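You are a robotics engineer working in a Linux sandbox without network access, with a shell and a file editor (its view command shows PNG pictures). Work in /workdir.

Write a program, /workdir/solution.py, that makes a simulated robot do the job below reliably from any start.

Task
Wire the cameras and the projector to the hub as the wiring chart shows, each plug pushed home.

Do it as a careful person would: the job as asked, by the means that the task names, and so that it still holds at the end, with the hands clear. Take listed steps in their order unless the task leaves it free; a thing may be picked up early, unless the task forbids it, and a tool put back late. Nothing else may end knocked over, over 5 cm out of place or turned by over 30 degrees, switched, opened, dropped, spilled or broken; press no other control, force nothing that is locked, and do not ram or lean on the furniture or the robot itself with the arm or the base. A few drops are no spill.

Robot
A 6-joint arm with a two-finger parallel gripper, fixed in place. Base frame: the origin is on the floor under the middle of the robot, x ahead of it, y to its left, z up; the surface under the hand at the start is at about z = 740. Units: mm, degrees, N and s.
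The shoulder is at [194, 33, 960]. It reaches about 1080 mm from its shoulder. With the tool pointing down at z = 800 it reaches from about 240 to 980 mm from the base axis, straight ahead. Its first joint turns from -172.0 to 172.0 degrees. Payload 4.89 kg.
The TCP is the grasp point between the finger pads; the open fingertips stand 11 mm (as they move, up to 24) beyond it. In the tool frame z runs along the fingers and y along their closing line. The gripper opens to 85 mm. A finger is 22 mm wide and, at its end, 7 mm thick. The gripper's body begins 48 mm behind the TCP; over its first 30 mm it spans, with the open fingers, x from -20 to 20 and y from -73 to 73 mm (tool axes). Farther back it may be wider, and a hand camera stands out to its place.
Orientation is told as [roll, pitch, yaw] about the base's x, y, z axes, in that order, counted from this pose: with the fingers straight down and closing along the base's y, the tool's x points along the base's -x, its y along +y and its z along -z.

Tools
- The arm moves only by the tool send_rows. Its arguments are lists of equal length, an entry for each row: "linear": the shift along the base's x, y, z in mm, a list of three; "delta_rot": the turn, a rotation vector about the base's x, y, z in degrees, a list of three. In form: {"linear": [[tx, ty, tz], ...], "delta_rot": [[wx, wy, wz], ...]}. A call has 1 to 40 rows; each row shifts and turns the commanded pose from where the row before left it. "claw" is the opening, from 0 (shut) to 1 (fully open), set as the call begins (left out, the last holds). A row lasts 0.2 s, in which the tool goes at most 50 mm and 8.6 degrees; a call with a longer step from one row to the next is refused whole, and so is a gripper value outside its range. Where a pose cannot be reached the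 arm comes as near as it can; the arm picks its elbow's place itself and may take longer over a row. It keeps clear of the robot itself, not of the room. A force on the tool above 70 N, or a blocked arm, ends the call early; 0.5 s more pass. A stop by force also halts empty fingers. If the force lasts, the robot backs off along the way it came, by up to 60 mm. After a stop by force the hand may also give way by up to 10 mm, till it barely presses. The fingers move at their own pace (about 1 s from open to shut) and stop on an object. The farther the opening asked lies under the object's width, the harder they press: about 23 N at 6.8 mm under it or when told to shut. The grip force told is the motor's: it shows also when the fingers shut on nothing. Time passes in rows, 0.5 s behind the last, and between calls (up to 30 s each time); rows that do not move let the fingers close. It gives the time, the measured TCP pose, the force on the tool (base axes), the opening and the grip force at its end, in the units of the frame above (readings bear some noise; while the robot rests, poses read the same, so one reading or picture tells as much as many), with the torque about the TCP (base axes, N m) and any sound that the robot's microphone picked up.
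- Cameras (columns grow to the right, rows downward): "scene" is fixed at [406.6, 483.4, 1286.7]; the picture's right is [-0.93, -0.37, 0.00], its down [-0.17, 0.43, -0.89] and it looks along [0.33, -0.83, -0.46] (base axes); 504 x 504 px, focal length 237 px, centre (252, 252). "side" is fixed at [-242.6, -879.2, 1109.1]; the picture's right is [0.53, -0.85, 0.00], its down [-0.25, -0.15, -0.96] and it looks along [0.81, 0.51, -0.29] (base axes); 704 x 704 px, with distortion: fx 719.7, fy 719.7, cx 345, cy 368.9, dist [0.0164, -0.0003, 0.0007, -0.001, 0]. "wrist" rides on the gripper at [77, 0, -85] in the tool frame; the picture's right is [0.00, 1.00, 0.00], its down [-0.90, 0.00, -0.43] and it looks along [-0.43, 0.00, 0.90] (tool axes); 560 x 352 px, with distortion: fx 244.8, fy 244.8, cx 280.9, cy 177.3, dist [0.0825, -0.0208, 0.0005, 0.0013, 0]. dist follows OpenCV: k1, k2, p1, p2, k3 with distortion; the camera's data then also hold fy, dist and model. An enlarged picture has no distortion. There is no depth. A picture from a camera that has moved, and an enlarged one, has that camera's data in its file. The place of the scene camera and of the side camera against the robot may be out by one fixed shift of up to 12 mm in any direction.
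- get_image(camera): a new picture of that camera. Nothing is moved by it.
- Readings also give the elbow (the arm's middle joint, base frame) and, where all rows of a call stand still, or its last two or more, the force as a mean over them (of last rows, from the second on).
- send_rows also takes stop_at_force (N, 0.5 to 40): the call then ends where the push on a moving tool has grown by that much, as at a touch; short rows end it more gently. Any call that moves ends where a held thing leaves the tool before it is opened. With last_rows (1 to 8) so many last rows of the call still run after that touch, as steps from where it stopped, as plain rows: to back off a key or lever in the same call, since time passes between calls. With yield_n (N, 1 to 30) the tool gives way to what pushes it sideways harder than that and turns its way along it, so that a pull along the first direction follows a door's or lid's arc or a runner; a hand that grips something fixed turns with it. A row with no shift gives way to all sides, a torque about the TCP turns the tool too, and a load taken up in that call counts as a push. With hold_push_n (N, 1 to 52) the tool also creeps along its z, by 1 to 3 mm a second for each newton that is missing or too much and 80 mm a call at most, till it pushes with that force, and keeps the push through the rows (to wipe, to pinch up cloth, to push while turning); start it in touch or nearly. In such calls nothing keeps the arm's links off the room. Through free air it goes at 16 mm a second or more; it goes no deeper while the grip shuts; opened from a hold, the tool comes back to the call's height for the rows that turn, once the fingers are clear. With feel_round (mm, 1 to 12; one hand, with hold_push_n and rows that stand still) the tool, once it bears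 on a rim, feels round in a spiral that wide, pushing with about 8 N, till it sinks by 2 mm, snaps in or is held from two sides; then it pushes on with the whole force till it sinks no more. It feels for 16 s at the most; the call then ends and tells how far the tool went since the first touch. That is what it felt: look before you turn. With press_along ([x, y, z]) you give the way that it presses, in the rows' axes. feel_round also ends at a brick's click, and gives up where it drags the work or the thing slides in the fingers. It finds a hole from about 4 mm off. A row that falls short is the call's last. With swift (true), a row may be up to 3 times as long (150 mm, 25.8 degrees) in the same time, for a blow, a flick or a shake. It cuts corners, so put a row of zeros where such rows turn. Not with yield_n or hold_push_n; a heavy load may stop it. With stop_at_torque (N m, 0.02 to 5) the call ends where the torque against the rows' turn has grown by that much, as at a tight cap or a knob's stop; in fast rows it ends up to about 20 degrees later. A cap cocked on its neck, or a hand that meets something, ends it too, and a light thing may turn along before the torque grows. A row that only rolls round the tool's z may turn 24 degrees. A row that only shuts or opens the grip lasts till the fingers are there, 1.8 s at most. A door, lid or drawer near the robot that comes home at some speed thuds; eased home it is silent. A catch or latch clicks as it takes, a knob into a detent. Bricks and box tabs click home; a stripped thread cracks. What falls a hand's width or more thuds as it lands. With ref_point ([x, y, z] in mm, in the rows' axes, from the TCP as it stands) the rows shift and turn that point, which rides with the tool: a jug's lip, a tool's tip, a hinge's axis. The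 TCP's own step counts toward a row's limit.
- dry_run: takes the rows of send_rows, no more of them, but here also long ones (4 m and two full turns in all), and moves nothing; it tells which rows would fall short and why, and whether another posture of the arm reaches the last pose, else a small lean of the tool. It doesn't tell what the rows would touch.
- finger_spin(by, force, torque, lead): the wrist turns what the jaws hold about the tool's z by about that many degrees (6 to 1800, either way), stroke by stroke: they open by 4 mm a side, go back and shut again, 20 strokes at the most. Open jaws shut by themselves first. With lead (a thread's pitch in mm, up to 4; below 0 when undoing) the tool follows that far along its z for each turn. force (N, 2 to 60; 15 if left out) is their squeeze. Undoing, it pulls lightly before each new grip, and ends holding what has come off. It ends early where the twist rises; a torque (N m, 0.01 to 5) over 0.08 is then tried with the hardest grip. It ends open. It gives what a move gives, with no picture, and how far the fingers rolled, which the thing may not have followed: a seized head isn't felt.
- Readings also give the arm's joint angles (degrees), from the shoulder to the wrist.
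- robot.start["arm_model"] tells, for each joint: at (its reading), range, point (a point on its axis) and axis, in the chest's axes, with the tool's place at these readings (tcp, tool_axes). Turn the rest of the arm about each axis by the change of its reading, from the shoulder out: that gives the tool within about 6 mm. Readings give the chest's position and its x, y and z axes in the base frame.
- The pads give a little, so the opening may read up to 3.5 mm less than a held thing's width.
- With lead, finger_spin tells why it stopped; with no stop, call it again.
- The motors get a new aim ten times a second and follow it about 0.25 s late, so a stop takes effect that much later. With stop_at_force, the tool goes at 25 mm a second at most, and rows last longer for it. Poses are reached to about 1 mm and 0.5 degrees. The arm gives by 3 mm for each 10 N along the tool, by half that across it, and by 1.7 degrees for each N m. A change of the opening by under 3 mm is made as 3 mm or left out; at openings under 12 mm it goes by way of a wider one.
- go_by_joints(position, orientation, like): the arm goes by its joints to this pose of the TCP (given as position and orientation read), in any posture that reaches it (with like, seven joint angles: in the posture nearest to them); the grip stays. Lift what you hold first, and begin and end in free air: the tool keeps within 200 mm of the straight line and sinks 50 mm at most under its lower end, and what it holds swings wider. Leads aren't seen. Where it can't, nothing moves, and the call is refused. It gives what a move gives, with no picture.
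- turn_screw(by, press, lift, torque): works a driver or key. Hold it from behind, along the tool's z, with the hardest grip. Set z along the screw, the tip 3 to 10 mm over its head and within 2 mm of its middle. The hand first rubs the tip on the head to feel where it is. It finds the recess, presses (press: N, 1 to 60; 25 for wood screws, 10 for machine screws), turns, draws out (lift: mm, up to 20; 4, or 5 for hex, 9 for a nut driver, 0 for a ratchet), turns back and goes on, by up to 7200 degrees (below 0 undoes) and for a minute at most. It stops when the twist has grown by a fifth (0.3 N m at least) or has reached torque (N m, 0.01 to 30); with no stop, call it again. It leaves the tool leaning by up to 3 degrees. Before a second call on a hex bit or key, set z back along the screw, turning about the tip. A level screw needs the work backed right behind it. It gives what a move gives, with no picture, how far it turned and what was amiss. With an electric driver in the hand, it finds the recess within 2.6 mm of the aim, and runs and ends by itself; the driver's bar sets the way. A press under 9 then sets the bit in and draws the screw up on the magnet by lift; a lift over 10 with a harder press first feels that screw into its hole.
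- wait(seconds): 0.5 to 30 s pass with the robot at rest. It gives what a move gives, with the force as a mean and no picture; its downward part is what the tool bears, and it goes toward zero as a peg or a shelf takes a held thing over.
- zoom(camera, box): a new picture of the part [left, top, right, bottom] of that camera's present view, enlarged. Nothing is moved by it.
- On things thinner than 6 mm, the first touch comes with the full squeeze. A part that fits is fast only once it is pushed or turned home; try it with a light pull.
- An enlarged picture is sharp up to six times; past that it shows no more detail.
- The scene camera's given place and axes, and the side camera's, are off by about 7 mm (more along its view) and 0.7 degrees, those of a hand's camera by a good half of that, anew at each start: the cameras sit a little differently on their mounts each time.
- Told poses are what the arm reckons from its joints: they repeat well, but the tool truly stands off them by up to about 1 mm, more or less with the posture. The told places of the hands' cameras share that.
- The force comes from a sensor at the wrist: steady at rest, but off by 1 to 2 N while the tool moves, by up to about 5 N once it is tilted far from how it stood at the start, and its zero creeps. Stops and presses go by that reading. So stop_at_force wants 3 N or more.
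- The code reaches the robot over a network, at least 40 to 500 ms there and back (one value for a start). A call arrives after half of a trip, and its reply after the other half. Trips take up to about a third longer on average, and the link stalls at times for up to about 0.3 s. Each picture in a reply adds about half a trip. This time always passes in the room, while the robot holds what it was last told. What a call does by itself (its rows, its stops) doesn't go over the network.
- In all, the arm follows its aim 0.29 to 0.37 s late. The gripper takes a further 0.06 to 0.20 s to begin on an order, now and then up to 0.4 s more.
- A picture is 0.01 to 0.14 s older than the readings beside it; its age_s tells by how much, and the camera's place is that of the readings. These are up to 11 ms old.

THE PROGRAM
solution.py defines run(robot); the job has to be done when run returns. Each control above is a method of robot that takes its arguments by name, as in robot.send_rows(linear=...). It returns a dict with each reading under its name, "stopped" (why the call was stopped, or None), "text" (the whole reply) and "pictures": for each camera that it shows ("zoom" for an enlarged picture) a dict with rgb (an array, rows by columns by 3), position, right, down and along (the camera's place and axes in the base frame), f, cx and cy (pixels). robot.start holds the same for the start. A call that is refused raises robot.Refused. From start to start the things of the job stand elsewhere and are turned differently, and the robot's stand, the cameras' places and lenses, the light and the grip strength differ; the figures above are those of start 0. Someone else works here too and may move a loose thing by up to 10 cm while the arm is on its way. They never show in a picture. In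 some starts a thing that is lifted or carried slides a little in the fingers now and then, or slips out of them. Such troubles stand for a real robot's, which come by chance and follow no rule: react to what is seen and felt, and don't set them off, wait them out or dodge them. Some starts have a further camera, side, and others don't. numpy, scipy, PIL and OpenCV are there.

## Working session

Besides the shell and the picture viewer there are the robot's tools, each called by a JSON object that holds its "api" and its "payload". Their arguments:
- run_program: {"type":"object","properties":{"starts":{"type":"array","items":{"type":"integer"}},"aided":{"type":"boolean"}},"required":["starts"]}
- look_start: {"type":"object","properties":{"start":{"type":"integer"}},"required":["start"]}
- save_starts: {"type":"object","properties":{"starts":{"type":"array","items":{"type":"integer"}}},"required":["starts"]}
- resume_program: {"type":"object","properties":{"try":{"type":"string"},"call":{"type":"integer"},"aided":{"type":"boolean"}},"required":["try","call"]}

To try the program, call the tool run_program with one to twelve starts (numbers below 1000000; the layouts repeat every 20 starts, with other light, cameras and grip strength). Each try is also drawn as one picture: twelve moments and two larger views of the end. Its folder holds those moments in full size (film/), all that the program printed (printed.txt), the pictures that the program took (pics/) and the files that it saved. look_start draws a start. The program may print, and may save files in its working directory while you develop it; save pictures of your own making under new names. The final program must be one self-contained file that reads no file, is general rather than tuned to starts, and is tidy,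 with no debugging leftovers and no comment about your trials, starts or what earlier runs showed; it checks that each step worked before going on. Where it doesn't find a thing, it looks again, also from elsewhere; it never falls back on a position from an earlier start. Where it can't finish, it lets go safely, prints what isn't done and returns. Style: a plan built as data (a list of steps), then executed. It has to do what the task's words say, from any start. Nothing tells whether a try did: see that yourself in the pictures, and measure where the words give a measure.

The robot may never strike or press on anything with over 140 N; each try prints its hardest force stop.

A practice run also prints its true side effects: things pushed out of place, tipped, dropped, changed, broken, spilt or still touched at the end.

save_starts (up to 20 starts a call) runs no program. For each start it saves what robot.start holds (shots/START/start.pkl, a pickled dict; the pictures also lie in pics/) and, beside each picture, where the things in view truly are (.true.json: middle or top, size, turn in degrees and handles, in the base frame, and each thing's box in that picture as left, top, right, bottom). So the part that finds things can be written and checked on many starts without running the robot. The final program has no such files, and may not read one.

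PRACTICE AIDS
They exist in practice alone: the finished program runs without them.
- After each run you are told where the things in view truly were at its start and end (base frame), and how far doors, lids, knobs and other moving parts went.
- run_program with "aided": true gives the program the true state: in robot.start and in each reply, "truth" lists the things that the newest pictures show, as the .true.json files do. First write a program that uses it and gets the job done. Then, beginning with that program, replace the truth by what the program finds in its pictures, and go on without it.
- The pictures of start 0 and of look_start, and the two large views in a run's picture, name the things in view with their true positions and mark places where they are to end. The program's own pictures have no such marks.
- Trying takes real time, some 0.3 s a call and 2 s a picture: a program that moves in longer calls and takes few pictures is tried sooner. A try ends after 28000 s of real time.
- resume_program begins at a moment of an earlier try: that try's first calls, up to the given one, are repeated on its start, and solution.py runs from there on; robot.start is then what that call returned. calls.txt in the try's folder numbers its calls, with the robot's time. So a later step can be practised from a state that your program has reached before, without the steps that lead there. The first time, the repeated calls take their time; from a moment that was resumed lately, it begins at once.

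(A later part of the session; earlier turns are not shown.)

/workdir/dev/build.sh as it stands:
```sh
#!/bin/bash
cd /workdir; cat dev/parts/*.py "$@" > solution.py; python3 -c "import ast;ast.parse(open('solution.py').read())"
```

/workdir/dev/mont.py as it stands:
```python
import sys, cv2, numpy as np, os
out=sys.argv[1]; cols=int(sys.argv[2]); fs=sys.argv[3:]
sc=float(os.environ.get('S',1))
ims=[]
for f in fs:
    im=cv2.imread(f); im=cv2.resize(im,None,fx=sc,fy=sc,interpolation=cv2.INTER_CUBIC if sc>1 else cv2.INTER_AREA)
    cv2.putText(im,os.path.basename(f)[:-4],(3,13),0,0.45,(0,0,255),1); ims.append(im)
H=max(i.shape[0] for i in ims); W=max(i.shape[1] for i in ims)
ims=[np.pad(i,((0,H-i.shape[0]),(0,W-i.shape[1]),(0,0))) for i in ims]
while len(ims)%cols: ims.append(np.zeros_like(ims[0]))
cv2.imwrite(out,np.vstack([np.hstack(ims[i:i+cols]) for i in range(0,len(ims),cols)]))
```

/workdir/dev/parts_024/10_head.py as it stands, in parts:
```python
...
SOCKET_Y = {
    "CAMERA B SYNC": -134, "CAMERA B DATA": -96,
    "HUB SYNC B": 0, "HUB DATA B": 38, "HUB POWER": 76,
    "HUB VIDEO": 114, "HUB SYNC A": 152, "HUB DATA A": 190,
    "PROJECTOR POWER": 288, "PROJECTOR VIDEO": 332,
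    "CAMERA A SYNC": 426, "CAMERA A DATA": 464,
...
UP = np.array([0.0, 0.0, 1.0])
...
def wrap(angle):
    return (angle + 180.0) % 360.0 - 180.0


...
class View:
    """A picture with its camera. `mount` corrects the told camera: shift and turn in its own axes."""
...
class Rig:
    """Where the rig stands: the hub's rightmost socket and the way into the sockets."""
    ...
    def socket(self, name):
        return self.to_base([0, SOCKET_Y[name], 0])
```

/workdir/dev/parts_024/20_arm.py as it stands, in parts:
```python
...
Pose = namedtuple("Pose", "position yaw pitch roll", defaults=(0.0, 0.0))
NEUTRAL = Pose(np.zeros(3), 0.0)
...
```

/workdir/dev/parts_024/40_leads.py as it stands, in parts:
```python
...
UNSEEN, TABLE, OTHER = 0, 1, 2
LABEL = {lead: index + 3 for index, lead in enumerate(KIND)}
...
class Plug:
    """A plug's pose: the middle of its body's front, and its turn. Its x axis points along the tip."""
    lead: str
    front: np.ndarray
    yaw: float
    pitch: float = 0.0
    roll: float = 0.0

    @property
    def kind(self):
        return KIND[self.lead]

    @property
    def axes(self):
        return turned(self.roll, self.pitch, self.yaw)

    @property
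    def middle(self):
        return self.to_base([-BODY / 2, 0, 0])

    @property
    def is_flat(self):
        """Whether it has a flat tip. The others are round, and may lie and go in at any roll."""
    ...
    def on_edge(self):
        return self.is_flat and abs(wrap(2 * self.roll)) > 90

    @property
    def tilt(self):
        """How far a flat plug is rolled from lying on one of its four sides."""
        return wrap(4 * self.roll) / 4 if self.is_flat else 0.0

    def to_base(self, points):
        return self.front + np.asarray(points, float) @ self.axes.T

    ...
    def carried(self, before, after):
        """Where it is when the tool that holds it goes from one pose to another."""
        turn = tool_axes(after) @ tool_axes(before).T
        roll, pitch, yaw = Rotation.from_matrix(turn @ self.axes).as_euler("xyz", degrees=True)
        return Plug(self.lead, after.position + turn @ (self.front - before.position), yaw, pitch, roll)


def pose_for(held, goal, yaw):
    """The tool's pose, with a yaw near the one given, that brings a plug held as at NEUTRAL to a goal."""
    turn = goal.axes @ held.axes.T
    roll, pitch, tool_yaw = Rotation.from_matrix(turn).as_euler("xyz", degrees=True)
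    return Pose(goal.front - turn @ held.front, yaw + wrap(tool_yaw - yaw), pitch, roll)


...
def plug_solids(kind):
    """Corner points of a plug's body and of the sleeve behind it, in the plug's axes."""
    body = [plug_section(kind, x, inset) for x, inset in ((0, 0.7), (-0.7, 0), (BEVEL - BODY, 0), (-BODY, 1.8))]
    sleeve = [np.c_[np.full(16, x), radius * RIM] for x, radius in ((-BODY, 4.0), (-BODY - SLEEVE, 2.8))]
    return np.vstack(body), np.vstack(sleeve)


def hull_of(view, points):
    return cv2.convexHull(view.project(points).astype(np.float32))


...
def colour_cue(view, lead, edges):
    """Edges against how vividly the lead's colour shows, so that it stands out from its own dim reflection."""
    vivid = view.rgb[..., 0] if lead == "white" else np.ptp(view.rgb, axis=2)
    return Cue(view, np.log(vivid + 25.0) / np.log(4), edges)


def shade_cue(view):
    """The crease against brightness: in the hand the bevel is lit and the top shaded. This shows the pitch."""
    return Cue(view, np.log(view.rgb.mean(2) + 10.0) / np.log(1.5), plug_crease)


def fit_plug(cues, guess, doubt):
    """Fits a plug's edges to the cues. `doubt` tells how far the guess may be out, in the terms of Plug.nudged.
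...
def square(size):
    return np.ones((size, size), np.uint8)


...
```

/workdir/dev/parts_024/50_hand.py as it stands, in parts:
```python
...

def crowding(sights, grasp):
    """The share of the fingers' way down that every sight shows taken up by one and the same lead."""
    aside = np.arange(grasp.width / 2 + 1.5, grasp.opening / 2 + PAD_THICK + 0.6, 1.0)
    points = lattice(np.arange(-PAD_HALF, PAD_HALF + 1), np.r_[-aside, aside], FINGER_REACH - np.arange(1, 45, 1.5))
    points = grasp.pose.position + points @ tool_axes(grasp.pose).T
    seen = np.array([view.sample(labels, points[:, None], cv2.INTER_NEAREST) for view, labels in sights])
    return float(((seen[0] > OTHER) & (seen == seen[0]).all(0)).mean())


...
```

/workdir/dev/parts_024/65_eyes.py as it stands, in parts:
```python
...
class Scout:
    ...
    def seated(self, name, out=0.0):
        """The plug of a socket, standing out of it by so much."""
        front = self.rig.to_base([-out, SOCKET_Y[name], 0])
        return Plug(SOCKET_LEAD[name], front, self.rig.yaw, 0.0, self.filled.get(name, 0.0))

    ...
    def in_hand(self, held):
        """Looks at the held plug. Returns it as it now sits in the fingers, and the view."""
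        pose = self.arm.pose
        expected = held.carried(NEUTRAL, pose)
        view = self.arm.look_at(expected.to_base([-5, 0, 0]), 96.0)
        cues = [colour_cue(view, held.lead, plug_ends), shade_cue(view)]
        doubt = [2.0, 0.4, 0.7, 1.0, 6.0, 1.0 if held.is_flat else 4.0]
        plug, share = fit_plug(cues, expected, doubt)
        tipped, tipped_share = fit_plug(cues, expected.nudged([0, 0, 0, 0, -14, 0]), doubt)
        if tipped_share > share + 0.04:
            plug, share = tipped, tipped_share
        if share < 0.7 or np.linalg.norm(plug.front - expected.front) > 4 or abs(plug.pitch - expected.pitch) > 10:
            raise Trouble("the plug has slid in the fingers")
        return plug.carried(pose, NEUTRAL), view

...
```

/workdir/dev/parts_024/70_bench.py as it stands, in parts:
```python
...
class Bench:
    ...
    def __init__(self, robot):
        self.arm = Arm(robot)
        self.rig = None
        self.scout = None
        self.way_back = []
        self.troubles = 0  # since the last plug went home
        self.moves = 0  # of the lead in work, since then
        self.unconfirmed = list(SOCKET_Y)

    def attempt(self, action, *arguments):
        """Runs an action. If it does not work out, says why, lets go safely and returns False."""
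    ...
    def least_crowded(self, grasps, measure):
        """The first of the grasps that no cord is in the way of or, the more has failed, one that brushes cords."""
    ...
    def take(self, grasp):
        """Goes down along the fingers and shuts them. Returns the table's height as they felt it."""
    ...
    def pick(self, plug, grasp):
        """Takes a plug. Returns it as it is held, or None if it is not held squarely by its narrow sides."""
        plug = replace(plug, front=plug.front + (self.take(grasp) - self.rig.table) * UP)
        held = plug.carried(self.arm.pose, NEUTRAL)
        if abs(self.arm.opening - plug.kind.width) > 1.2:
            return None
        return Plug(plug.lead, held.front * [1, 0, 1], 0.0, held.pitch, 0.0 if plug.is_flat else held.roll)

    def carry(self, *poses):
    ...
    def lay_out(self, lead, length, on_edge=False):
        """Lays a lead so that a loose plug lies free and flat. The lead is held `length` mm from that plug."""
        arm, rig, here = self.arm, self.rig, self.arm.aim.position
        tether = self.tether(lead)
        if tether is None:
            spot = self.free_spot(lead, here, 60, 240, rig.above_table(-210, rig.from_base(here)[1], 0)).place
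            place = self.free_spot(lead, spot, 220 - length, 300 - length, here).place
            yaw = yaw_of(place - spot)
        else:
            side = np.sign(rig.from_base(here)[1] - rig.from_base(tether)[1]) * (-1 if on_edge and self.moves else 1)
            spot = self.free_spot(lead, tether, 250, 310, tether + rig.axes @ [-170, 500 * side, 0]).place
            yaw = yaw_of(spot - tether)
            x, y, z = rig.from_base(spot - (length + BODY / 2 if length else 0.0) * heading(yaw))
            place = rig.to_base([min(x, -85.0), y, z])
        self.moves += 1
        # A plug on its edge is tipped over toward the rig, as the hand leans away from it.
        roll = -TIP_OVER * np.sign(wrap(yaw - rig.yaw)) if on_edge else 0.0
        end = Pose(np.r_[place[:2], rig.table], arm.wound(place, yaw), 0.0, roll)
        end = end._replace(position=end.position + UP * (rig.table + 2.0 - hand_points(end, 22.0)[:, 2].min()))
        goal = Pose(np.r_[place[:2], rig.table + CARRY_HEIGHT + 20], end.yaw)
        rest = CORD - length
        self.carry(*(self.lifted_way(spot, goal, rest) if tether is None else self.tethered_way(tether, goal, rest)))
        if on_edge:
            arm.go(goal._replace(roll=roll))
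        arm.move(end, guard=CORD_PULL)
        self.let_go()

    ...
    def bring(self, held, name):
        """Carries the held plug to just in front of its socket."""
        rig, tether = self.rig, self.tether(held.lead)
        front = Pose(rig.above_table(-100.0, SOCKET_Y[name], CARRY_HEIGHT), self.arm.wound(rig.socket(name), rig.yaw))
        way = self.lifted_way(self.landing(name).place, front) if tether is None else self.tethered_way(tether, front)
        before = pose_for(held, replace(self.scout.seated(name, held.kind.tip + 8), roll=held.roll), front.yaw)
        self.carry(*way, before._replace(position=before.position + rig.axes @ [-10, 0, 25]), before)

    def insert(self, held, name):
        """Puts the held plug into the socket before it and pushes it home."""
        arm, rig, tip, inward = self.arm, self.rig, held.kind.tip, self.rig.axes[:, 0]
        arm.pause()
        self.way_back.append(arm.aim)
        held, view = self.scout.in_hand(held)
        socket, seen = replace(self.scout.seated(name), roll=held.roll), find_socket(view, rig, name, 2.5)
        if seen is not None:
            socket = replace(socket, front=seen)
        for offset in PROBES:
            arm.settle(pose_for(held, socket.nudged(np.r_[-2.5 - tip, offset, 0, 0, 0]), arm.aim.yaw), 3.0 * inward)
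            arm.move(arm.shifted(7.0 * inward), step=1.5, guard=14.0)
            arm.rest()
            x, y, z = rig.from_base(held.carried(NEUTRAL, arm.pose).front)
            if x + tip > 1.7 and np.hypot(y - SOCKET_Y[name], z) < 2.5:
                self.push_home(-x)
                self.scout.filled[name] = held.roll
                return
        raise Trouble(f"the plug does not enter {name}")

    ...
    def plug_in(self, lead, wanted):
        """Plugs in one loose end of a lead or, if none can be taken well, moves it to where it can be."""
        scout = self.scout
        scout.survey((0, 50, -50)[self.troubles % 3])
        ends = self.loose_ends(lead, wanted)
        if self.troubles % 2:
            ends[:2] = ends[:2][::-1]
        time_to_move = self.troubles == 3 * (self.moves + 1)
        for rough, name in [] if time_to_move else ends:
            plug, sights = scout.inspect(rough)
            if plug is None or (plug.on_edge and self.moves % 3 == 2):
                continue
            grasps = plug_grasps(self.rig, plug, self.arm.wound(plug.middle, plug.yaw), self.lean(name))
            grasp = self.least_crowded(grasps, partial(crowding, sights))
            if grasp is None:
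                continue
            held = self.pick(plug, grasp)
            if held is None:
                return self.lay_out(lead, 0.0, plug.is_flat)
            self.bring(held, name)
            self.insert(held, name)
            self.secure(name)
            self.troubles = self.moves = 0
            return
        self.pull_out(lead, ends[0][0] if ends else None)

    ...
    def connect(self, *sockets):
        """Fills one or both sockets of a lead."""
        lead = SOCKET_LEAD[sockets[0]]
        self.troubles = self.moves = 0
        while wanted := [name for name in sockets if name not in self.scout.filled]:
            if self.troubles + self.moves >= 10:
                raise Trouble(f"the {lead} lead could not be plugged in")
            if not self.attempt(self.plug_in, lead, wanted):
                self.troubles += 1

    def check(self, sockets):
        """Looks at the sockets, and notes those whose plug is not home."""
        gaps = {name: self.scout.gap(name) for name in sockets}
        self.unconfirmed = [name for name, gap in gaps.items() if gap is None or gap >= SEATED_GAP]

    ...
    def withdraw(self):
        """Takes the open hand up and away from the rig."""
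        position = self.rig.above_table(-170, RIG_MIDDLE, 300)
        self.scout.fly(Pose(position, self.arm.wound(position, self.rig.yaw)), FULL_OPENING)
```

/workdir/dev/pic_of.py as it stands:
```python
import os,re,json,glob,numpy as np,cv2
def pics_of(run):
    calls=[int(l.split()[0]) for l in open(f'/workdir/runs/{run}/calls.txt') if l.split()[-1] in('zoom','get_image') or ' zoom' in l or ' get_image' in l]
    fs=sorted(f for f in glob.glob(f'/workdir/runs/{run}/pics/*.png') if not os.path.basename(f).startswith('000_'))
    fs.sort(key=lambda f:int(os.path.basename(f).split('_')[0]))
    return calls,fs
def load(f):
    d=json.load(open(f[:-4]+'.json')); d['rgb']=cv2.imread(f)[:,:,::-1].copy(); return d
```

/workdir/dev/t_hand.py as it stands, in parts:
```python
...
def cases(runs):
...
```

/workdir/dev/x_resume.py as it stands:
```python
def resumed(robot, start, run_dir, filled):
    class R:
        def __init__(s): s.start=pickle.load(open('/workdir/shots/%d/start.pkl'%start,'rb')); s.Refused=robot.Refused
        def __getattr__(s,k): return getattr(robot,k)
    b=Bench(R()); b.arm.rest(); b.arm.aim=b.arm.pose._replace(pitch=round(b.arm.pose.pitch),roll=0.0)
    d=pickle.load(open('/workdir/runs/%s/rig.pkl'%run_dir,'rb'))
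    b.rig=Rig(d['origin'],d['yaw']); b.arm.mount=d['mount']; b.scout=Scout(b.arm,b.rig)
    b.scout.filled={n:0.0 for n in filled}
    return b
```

```bash
cd /workdir; python3 - <<'E'
import re
def sub(f,a,b):
    s=open(f).read(); assert s.count(a)==1,(f,a,s.count(a)); open(f,'w').write(s.replace(a,b))
sub('dev/parts/40_leads.py','''        return self.is_flat and abs(wrap(2 * self.roll)) > 90
''','''        return self.is_flat and abs(wrap(2 * self.roll) / 2) > 52
''')
sub('dev/parts/40_leads.py','''        """How far a flat plug is rolled from lying on one of its four sides."""
        return wrap(4 * self.roll) / 4 if self.is_flat else 0.0
''','''        """How far a flat plug is rolled from lying flat or on its edge, as when its cord is twisted."""
        return wrap(2 * self.roll - 180 * self.on_edge) / 2 if self.is_flat else 0.0
''')
sub('dev/parts/50_hand.py','''def crowding(sights, grasp):''','''def without(plug, view, labels):
    """A sight in which the plug itself does not count as a lead."""
    own = np.zeros_like(labels)
    for solid in plug_solids(plug.kind):
        cv2.fillConvexPoly(own, hull_of(view, plug.to_base(solid)).astype(np.int32), 1)
    return view, np.where((cv2.dilate(own, square(9)) > 0) & (labels == LABEL[plug.lead]), OTHER, labels)


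def crowding(sights, grasp):''')
sub('dev/parts/70_bench.py','''            grasp = self.least_crowded(grasps, partial(crowding, sights))
''','''            grasp = self.least_crowded(grasps, partial(crowding, [without(plug, *sight) for sight in sights]))
''')
sub('dev/parts/70_bench.py','''        """Takes a plug. Returns it as it is held, or None if it is not held squarely by its narrow sides."""
        plug = replace(plug, front=plug.front + (self.take(grasp) - self.rig.table) * UP)
        held = plug.carried(self.arm.pose, NEUTRAL)
        if abs(self.arm.opening - plug.kind.width) > 1.2:
            return None
        return Plug(plug.lead, held.front * [1, 0, 1], 0.0, held.pitch, 0.0 if plug.is_flat else held.roll)
''','''        """Takes a plug. Returns it as it is held, or None if it is not held by its narrow sides."""
        plug = replace(plug, front=plug.front + (self.take(grasp) - self.rig.table) * UP)
        held, excess = plug.carried(self.arm.pose, NEUTRAL), self.arm.opening - plug.kind.width
        askew = grasp.width > plug.kind.width + 0.5 and excess > 0.5
        if plug.on_edge or (abs(excess) > 1.2 and not askew):
            return None
        roll = held.tilt * askew if plug.is_flat else held.roll
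        return Plug(plug.lead, held.front * [1, 0, 1], 0.0, held.pitch, roll)
''')
sub('dev/parts/70_bench.py','''        before = pose_for(held, replace(self.scout.seated(name, held.kind.tip + 8), roll=held.roll), front.yaw)
''','''        before = pose_for(held, replace(self.scout.seated(name, held.kind.tip + 8), roll=held.spin), front.yaw)
''')
sub('dev/parts/70_bench.py','''replace(self.scout.seated(name), roll=held.roll), find_socket''','''replace(self.scout.seated(name), roll=held.spin), find_socket''')
sub('dev/parts/70_bench.py','''self.scout.filled[name] = held.roll''','''self.scout.filled[name] = held.spin''')
sub('dev/parts/40_leads.py','''    def to_base(self, points):
        return self.front +''','''    @property
    def spin(self):
        """The roll that it may keep in its socket."""
        return 0.0 if self.is_flat else self.roll

    def to_base(self, points):
        return self.front +''')
sub('dev/parts/65_eyes.py','''1.0 if held.is_flat else 4.0]''','''4.0 if held.roll or not held.is_flat else 1.0]''')
E
cat > dev/x_t6.py <<'E'
import os
def run(robot):
    start,run_dir,missing=eval(open('/workdir/dev/case.txt').read())
    b=resumed(robot,start,run_dir,[n for n in SOCKET_Y if n not in missing])
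    b.attempt(b.connect,*missing)
    b.check(missing); print(b.unconfirmed)
    b.withdraw()
E
echo "(3,'024_start103',['HUB DATA A'])" > dev/case.txt; ls shots | tr '\n' ' '
```

```text
0 1 10 11 12 13 14 15 16 17 18 19 2 24 3 4 5 6 7 8 9 
```

{"api": "save_starts", "payload": {"starts": [103,127]}}

```text
shots/103: start.pkl, pics/000_scene.true.json, pics/000_wrist.true.json, pics/000_side.true.json
shots/127: start.pkl, pics/000_scene.true.json, pics/000_wrist.true.json, pics/000_side.true.json
```

```bash
cd /workdir; echo "(103,'024_start103',['HUB DATA A'])" > dev/case.txt; dev/build.sh dev/x_debug.py dev/x_resume.py dev/x_t6.py
```

```text
(no output)
```

{"api": "resume_program", "payload": {"try": "024_start103", "call": 651}}

```text
start 103: the program ran to its end; ended at 1418 s after 58 calls; force stops 0; side effects: none; picture: runs/026_start103/film.png
truly, at the start (base frame, mm): blue lead middle [597.0, -453.0, 744.0]; blue plug middle [666.0, -363.0, 746.0], turned -53.0 degrees; blue plug middle [702.0, -394.0, 745.0], turned -49.0 degrees; yellow lead middle [335.0, -675.0, 744.0]; yellow plug middle [450.0, -625.0, 745.0], turned -76.0 degrees; yellow plug middle [450.0, -675.0, 745.0], turned -75.0 degrees; white lead middle [757.0, -295.0, 744.0]; white plug middle [796.0, -186.0, 746.0], turned -33.0 degrees; white plug middle [837.0, -208.0, 746.0], turned -33.0 degrees; red lead middle [457.0, -553.0, 743.0]; red plug middle [529.0, -460.0, 746.0], turned -49.0 degrees; red plug middle [559.0, -495.0, 746.0], turned -49.0 degrees; green lead middle [669.0, -352.0, 743.0]; green plug middle [718.0, -246.0, 745.0], turned -37.0 degrees; green plug middle [757.0, -275.0, 745.0], turned -35.0 degrees; purple lead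 middle [246.0, -716.0, 743.0]
truly, at the end (base frame, mm): blue lead middle [681.0, -410.0, 779.0]; blue plug middle [822.0, -357.0, 785.0], turned -135.0 degrees; blue plug middle [629.0, -551.0, 785.0], turned -135.0 degrees; yellow lead middle [637.0, -420.0, 763.0]; yellow plug middle [797.0, -386.0, 785.0], turned -135.0 degrees; yellow plug middle [604.0, -579.0, 785.0], turned -135.0 degrees; white lead middle [583.0, -459.0, 761.0]; white plug middle [729.0, -450.0, 785.0], turned -134.0 degrees; white plug middle [575.0, -605.0, 785.0], turned -135.0 degrees; red lead middle [565.0, -498.0, 764.0]; red plug middle [548.0, -632.0, 785.0], turned -135.0 degrees; red plug middle [698.0, -482.0, 785.0], turned -135.0 degrees; green lead middle [399.0, -628.0, 762.0]; green plug middle [521.0, -658.0, 785.0], turned -135.0 degrees; green plug middle [426.0, -753.0, 785.0], turned -135.0 degrees; purple lead middle [372.0, -655.0, 762.0]
[]
```

```bash
cd /workdir; cut -c1-170 runs/026_start103/log.txt; ls runs/026_start103 runs/026_start103/pics | grep -E 'fit|zoom.png' | tr '\n' ' '
```

```text
[10 1340s] survey 
[10 1340s] loose_ends blue([-215.0, 271.0, 5.5] y-72 p0.0 r0.0)>HUB DATA A blue([-152.0, 387.0, 8.5] y0 p0.0 r90.0)>HUB DATA A
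     fit blue([-214.6, 269.0, 7.7] y-72 p-2.4 r-11.7) 0.88
     fit blue([-214.7, 269.1, 8.2] y-72 p-0.9 r44.1) 1.00
[16 1349s] inspect blue([-214.7, 269.1, 8.2] y-72 p-0.9 r44.1)
[16 1349s] least_crowded [-226.5, 269.3, 31.9] y-72 p-1 r25 open 30 crowd 0.000
[22 1362s] take [-226.5, 269.3, 31.9] y-72 p-1 r25 open 30 felt 0.00 w 17.7
[22 1362s] pick blue([17.69, 0.0, -23.68] y0.0 p0.1 r19.2)
[29 1379s] bring F [2.1, -1.3, -0.2]
     . 30 wait [-35.46, 196.83, 67.68] [-19.2, -0.5, -0.1] F [2.2, -1.2, -0.2] w 17.7 
     fit blue([-29.9, 189.5, 45.4] y0 p-4.4 r-5.2) 0.98
     fit blue([-29.8, 189.5, 45.3] y0 p-4.6 r-5.1) 0.98
[31 1380s] in_hand blue([19.32, 0.17, -22.55] y-1.0 p-3.8 r14.1)
[31 1380s] socket HUB DATA A [-0.08, 0.46]
     . 32 send [-28.52, 195.14, 68.88] [-14.2, 4.1, 0.0] F [1.7, -1.6, -0.4] w 17.7 
     . 33 wait [-28.38, 195.14, 69.18] [-14.2, 4.1, 0.0] F [1.9, -1.6, -0.5] w 17.7 
     . 34 send [-22.66, 194.93, 68.68] [-14.3, 4.4, -0.1] F [-5.2, -2.5, 0.2] w 17.7 
     . 35 wait [-22.66, 194.93, 68.68] [-14.3, 4.4, -0.1] F [-5.4, -2.3, 0.0] w 17.7 
     . 36 send [-12.97, 195.01, 67.68] [-14.3, 5.1, -0.2] F [-15.8, -2.9, -0.5] w 17.7 
[36 1386s] TEXT heard: snap
     . 37 wait [-12.97, 195.01, 67.68] [-14.3, 5.1, -0.2] F [-15.8, -3.0, -0.3] w 17.7 
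     . 38 send [-13.25, 195.01, 67.38] [-14.3, 4.3, -0.1] F [-4.3, -2.9, -0.5] w 17.7 
     . 39 send [-13.25, 195.01, 67.38] [-14.3, 4.3, -0.1] F [1.4, -1.6, -0.5] w 24.4 
     . 40 wait [-13.25, 195.01, 67.38] [-14.3, 4.3, -0.1] F [1.3, -1.7, -0.5] w 24.4 
     . 41 send [-10.21, 201.3, 116.68] [0.0, 4.1, 0.3] F [1.8, -1.3, -1.0] w 24.4 
[41 1396s] insert HUB DATA A
     fit blue([-13.7, 190.2, 45.0] y0 p-0.1 r-0.2) 1.00
[44 1399s] gap HUB DATA A -0.28
     fit blue([-13.8, 190.2, 45.0] y0 p-0.1 r-0.2) 1.00
[47 1402s] gap HUB DATA A -0.21
[56 1413s] survey 
fit_0031.png fit_0044.png fit_0047.png 710_zoom.png 714_zoom.png 717_zoom.png 720_zoom.png 723_zoom.png 726_zoom.png 742_zoom.png 755_zoom.png 758_zoom.png 761_zoom.png 764_zoom.png 767_zoom.png 
```

```bash
cd /workdir; cat dev/t_hand.py | head -40; cat runs/026_start103/pics/726_zoom.json; python3 dev/mont.py pics/m.png 2 runs/026_start103/fit_0031.png runs/026_start103/pics/723_zoom.png
```

```text
import sys,re,pickle,glob,os
sys.path.insert(0,'/workdir/dev')
from pic_of import *
src=''.join(open(f).read() for f in sorted(glob.glob('/workdir/dev/parts/*.py')))
exec(src)
def cases(runs):
    for run in runs:
        c,f=pics_of(run); m=dict(zip(c,f))
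        if len(c)!=len(f): print('mismatch',run); continue
        d=pickle.load(open(f'/workdir/runs/{run}/rig.pkl','rb')); rig=Rig(d['origin'],d['yaw'])
        L=open(f'/workdir/runs/{run}/log.txt').read().split('\n'); held=None
        for i,l in enumerate(L):
            g=re.match(r'\[(\d+) \d+s\] pick (\w+)\((\[.*\]) y(\S+) p(\S+) r(\S+)\)',l)
            if g: held=Plug(g[2],np.array(eval(g[3])),float(g[4]),float(g[5]),float(g[6]))
            g=re.match(r'\[(\d+) \d+s\] in_hand',l)
            if g:
                n=int(g[1]); w=[x for x in L[i-4:i] if re.match(r'\s+\. \d+ wait',x)][-1]
                p,o=[eval(x) for x in re.findall(r'\[[^\]]*\]',w)[:2]]
                pose=Pose(rig.to_base(np.array(p)-[0,0,45]),o[2]+rig.yaw,o[1],o[0])
                probes=0; ok=None
                for x in L[i+1:]:
                    if '] insert' in x: ok='TROUBLE' not in x; break
                    if 'heard: snap' in x: probes=-probes-1
                yield dict(run=run,n=n,held=held,pose=pose,view=View(load(m[n]),d['mount']),rig=rig,old=l,snap=probes<0)
RUNS=sorted(os.path.basename(r) for r in glob.glob('/workdir/runs/01[36]_start*'))
{"position": [582.3, -275.5, 934.7], "right": [0.8897, -0.4567, 0.0026], "down": [-0.4128, -0.8018, 0.4322], "along": [-0.1953, -0.3856, -0.9017], "f": 965.7, "cx": 273.9, "cy": 213.4, "age_s": 0.043}
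```

View /workdir/pics/m.png

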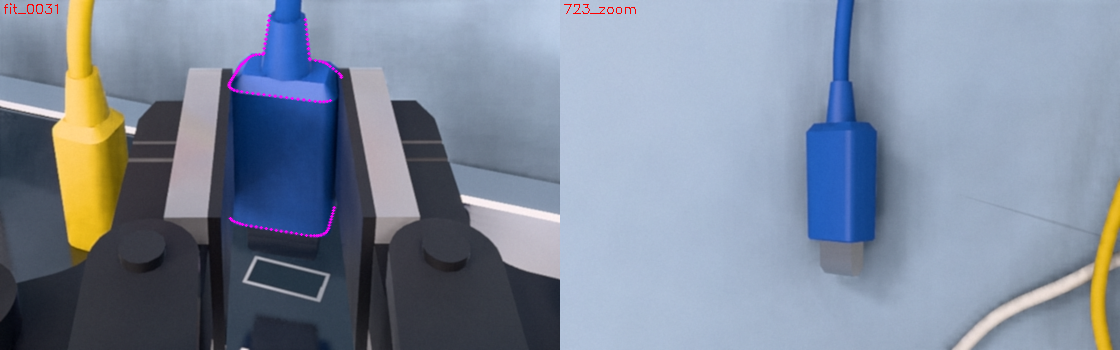

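```bash
cd /workdir; cat > dev/t_roll.py <<'E'
exec(open('/workdir/dev/t_hand.py').read().split('RUNS=')[0])
d=pickle.load(open('/workdir/runs/024_start103/rig.pkl','rb')); rig=Rig(d['origin'],d['yaw'])
view=View(load('/workdir/runs/026_start103/pics/742_zoom.png'),d['mount'])
pose=Pose(rig.to_base(np.array([-35.46, 196.83, 67.68])-[0,0,45]),-0.1+rig.yaw,-0.5,-19.2)
cues=[colour_cue(view,'blue',plug_ends),shade_cue(view)]
for dr in (4,8,15):
  for r in (0,5,10,19,27):
    e=Plug('blue',np.array([17.69,0,-23.68]),0,0.1,r).carried(NEUTRAL,pose)
    p,s=fit_plug(cues,e,[2,.4,.7,1,6,dr]); h=p.carried(pose,NEUTRAL)
    print(dr,r,np.round(h.front,2),round(h.yaw,1),round(h.pitch,1),round(h.roll,1),round(s,2))
print('aligned cases')
import itertools
for c in itertools.islice((c for c in cases(['024_start84','024_start91']) if c['held'].is_flat),10):
    cues=[colour_cue(c['view'],c['held'].lead,plug_ends),shade_cue(c['view'])]; out=[]
    for dr,r in ((1,0),(8,0),(8,10),(8,20),(15,20)):
        e=replace(c['held'],roll=r).carried(NEUTRAL,c['pose'])
        p,s=fit_plug(cues,e,[2,.4,.7,1,6,dr]); h=p.carried(c['pose'],NEUTRAL); out.append('%.1f/%.2f y%.2f z%.2f'%(h.roll,s,h.front[1],h.front[2]))
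    print(c['held'].lead,' | '.join(out))
E
python3 dev/t_roll.py
```

```text
4 0 [ 19.32   0.09 -22.65] -1.3 -3.4 7.8 0.96
4 5 [ 19.32   0.1  -22.59] -1.2 -3.5 9.8 0.99
4 10 [ 19.3    0.13 -22.56] -1.1 -3.6 11.7 0.98
4 19 [ 19.33   0.17 -22.55] -1.0 -3.8 14.0 0.98
4 27 [ 19.33   0.22 -22.56] -0.8 -3.9 17.0 0.95
8 0 [ 19.3    0.12 -22.56] -1.1 -3.6 11.0 0.98
8 5 [ 19.29   0.13 -22.56] -1.1 -3.6 11.7 0.98
8 10 [ 19.3    0.15 -22.55] -1.0 -3.6 12.2 0.97
8 19 [ 19.32   0.14 -22.56] -1.0 -3.7 12.7 0.98
8 27 [ 19.32   0.15 -22.54] -1.0 -3.8 13.5 0.98
15 0 [ 19.3    0.16 -22.55] -1.0 -3.6 12.0 0.98
15 5 [ 19.3    0.15 -22.55] -1.0 -3.6 12.2 0.98
15 10 [ 19.31   0.16 -22.56] -1.0 -3.6 12.3 0.98
15 19 [ 19.32   0.18 -22.54] -0.9 -3.7 12.7 0.98
15 27 [ 19.32   0.16 -22.55] -1.0 -3.7 12.8 0.98
aligned cases
white 0.1/0.94 y-0.33 z-17.91 | 0.1/0.95 y-0.32 z-17.91 | 0.4/0.95 y-0.29 z-17.92 | 0.8/0.95 y-0.26 z-17.93 | 0.3/0.96 y-0.30 z-17.91
white -0.0/0.96 y-0.32 z-18.44 | -0.0/0.96 y-0.31 z-18.43 | 0.4/0.97 y-0.30 z-18.42 | 1.0/0.98 y-0.27 z-18.40 | 0.1/0.97 y-0.30 z-18.44
green 0.0/0.98 y-0.36 z-19.26 | 0.3/0.98 y-0.35 z-19.25 | 1.5/0.99 y-0.33 z-19.22 | 2.0/0.99 y-0.32 z-19.23 | 1.1/0.98 y-0.33 z-19.23
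green -0.0/0.98 y-0.26 z-20.95 | -0.1/0.98 y-0.27 z-20.94 | 0.4/0.98 y-0.25 z-20.96 | 0.9/0.98 y-0.24 z-20.97 | 0.1/0.98 y-0.26 z-20.96
blue -0.0/0.99 y-0.07 z-19.10 | -0.1/0.99 y-0.07 z-19.11 | 0.5/0.98 y-0.08 z-19.11 | 1.2/0.98 y-0.05 z-19.11 | 0.3/0.98 y-0.07 z-19.10
blue -0.1/0.99 y-0.05 z-19.03 | -0.6/0.99 y-0.08 z-19.04 | 0.2/0.99 y-0.06 z-19.04 | 0.9/1.00 y-0.06 z-19.03 | -0.2/0.99 y-0.07 z-19.03
white -0.0/0.89 y0.30 z-17.24 | -0.0/0.89 y0.29 z-17.24 | 0.4/0.90 y0.31 z-17.23 | 0.8/0.89 y0.33 z-17.23 | 0.1/0.89 y0.30 z-17.23
white -0.2/0.97 y-0.07 z-18.48 | -0.5/0.97 y-0.10 z-18.48 | -0.1/0.97 y-0.08 z-18.49 | 0.2/0.98 y-0.05 z-18.48 | -0.3/0.97 y-0.09 z-18.48
green 0.0/0.98 y0.02 z-18.15 | -0.0/0.98 y0.02 z-18.16 | 1.0/0.98 y0.03 z-18.14 | 1.7/0.99 y0.04 z-18.15 | 0.6/0.98 y0.02 z-18.13
green 0.1/0.98 y0.02 z-18.94 | 0.6/0.98 y0.02 z-18.93 | 1.4/0.99 y0.04 z-18.91 | 1.9/0.98 y0.04 z-18.91 | 1.1/0.98 y0.04 z-18.91
```

```bash
cd /workdir; python3 - <<'E'
def sub(f,a,b):
    s=open(f).read(); assert s.count(a)==1,(f,a,s.count(a)); open(f,'w').write(s.replace(a,b))
sub('dev/parts/70_bench.py','''        held, excess = plug.carried(self.arm.pose, NEUTRAL), self.arm.opening - plug.kind.width
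        askew = grasp.width > plug.kind.width + 0.5 and excess > 0.5
        if plug.on_edge or (abs(excess) > 1.2 and not askew):
            return None
        roll = held.tilt * askew if plug.is_flat else held.roll
        return Plug(plug.lead, held.front * [1, 0, 1], 0.0, held.pitch, roll)
''','''        held = plug.carried(self.arm.pose, NEUTRAL)
        if self.arm.opening < plug.kind.width - 1.2:
            return None
        return Plug(plug.lead, held.front * [1, 0, 1], 0.0, held.pitch, held.tilt if held.is_flat else held.roll)
''')
sub('dev/parts/65_eyes.py','''4.0 if held.roll or not held.is_flat else 1.0]''','''8.0 if held.is_flat else 4.0]''')
E
S=0.5 C=3 N=8:17 python3 dev/maps.py 024_start99;  grep -v '^     ' runs/024_start99/log.txt | awk -F'[][ ]' '$2>440 && $2<760' | grep -E 'loose|inspect|RELOC|TROUBLE|insert' | cut -c1-150
```

```text
[452 929s] loose_ends green([-234.0, 119.0, 8.5] y84 p0.0 r90.0)>HUB DATA B green([-148.0, 74.0, 8.5] y-180 p0.0 r90.0)>HUB DATA B
[458 939s] inspect green([-233.6, 120.3, 8.5] y83 p0.0 r90.0)
[461 949s] inspect None
[482 997s] lay_out RELOCATED ('green', np.float64(38.22967328563662)) at [-145.0, 68.0, 76.0]
[491 1011s] loose_ends green([-156.0, 92.0, 5.5] y120 p0.0 r0.0)>HUB DATA B
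[497 1022s] inspect green([-156.5, 93.6, 8.9] y117 p-0.4 r-39.1)
[517 1065s] lay_out RELOCATED ('green', np.float64(74.69856163617062)) at [-138.0, 44.0, 76.0]
[526 1079s] loose_ends green([-189.0, 83.0, 5.5] y138 p0.0 r0.0)>HUB DATA B green([-129.0, 7.0, 8.5] y138 p0.0 r90.0)>HUB DATA B
[532 1092s] inspect green([-189.9, 84.0, 7.9] y136 p-0.9 r-19.8)
[535 1096s] inspect None
[555 1138s] lay_out RELOCATED ('green', np.float64(171.56335492906027)) at [-85.0, -66.0, 76.0]
[564 1155s] loose_ends green([-65.0, 18.0, 5.5] y66 p0.0 r0.0)>HUB DATA B green([-97.0, -65.0, 8.5] y78 p0.0 r90.0)>HUB DATA B
[570 1166s] inspect green([-66.6, 17.4, 5.5] y68 p0.0 r0.0)
[573 1169s] inspect None
[588 1201s] lay_out TROUBLE the lead is caught, or the arm cannot get there
[588 1201s] pull_out TROUBLE the lead is caught, or the arm cannot get there
[604 1231s] loose_ends green([-104.0, 21.0, 5.5] y144 p0.0 r0.0)>HUB DATA B
[610 1244s] inspect green([-104.7, 19.6, 5.5] y145 p0.0 r0.0)
[621 1270s] bring TROUBLE the lead is caught, or the arm cannot get there
[637 1302s] loose_ends green([-126.0, -27.0, 8.5] y-168 p0.0 r90.0)>HUB DATA B green([-93.0, -19.0, 8.5] y18 p0.0 r90.0)>HUB DATA B
[643 1314s] inspect None
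[649 1330s] inspect None
[667 1381s] lay_out RELOCATED ('green', np.float64(33.915149801009036)) at [-161.0, 77.0, 76.0]
[676 1395s] loose_ends green([-216.0, -154.0, 8.5] y30 p0.0 r90.0)>HUB DATA B
[682 1406s] inspect green([-219.2, -154.8, 18.1] y32 p7.8 r89.4)
[683 1417s] pull_out TROUBLE the arm fell short
[695 1438s] loose_ends green([-220.0, -157.0, 8.5] y36 p0.0 r90.0)>HUB DATA B
[701 1449s] inspect green([-220.2, -155.5, 18.7] y32 p4.1 r90.0)
[719 1493s] lay_out RELOCATED ('green', np.float64(123.50158985465968)) at [-111.0, -127.0, 85.0]
[728 1508s] loose_ends green([-126.0, -141.0, 5.5] y6 p0.0 r0.0)>HUB DATA B
[734 1519s] inspect green([-126.7, -140.4, 5.5] y8 p0.0 r0.0)
```

View /workdir/pics/m.png

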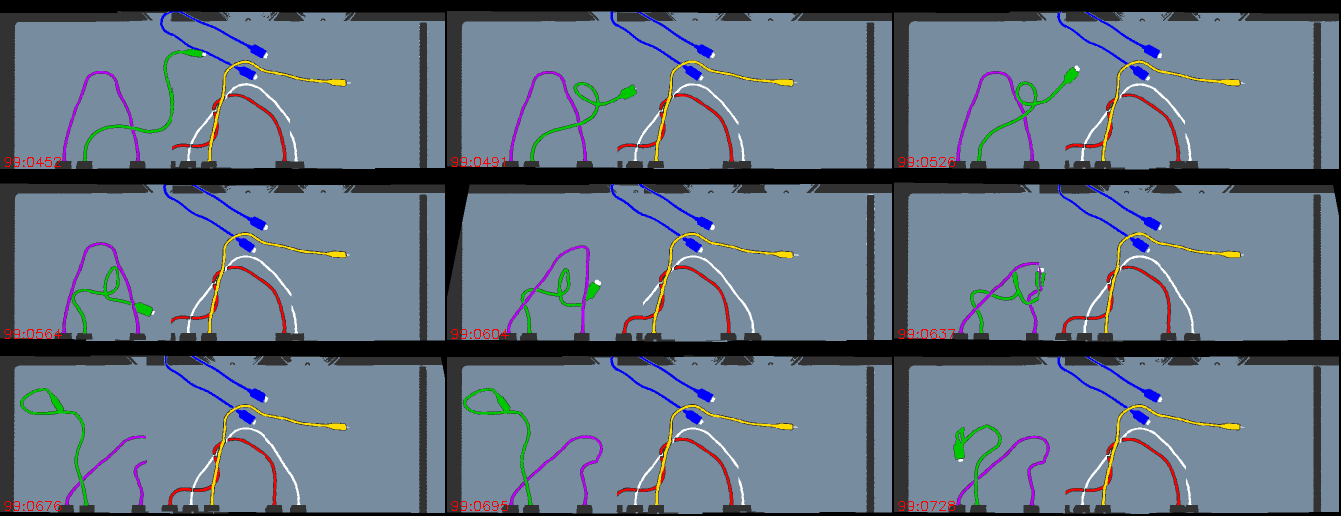

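```bash
cd /workdir; python3 - <<'E'
def sub(f,a,b):
    s=open(f).read(); assert s.count(a)==1,(f,a,s.count(a)); open(f,'w').write(s.replace(a,b))
f='dev/parts/70_bench.py'
sub(f,'''        self.moves = 0  # of the lead in work, since then
''','''        self.moves = 0  # of the lead in work, since then
        self.stuck = 0  # troubles since the last such move
''')
sub(f,'''        self.moves += 1
''','''        self.moves, self.stuck = self.moves + 1, 0
''')
sub(f,'''        time_to_move = self.troubles == 3 * (self.moves + 1)
''','''        time_to_move = self.stuck % 3 == 2
''')
sub(f,'''            self.troubles = self.moves = 0
            return
''','''            self.troubles = self.moves = self.stuck = 0
            return
''')
sub(f,'''        self.troubles = self.moves = 0
        while''','''        self.troubles = self.moves = self.stuck = 0
        while''')
sub(f,'''                self.troubles += 1
''','''                self.troubles, self.stuck = self.troubles + 1, self.stuck + 1
''')
E
dev/build.sh dev/x_debug.py; cp -r dev/parts dev/parts_027
```

```text
(no output)
```

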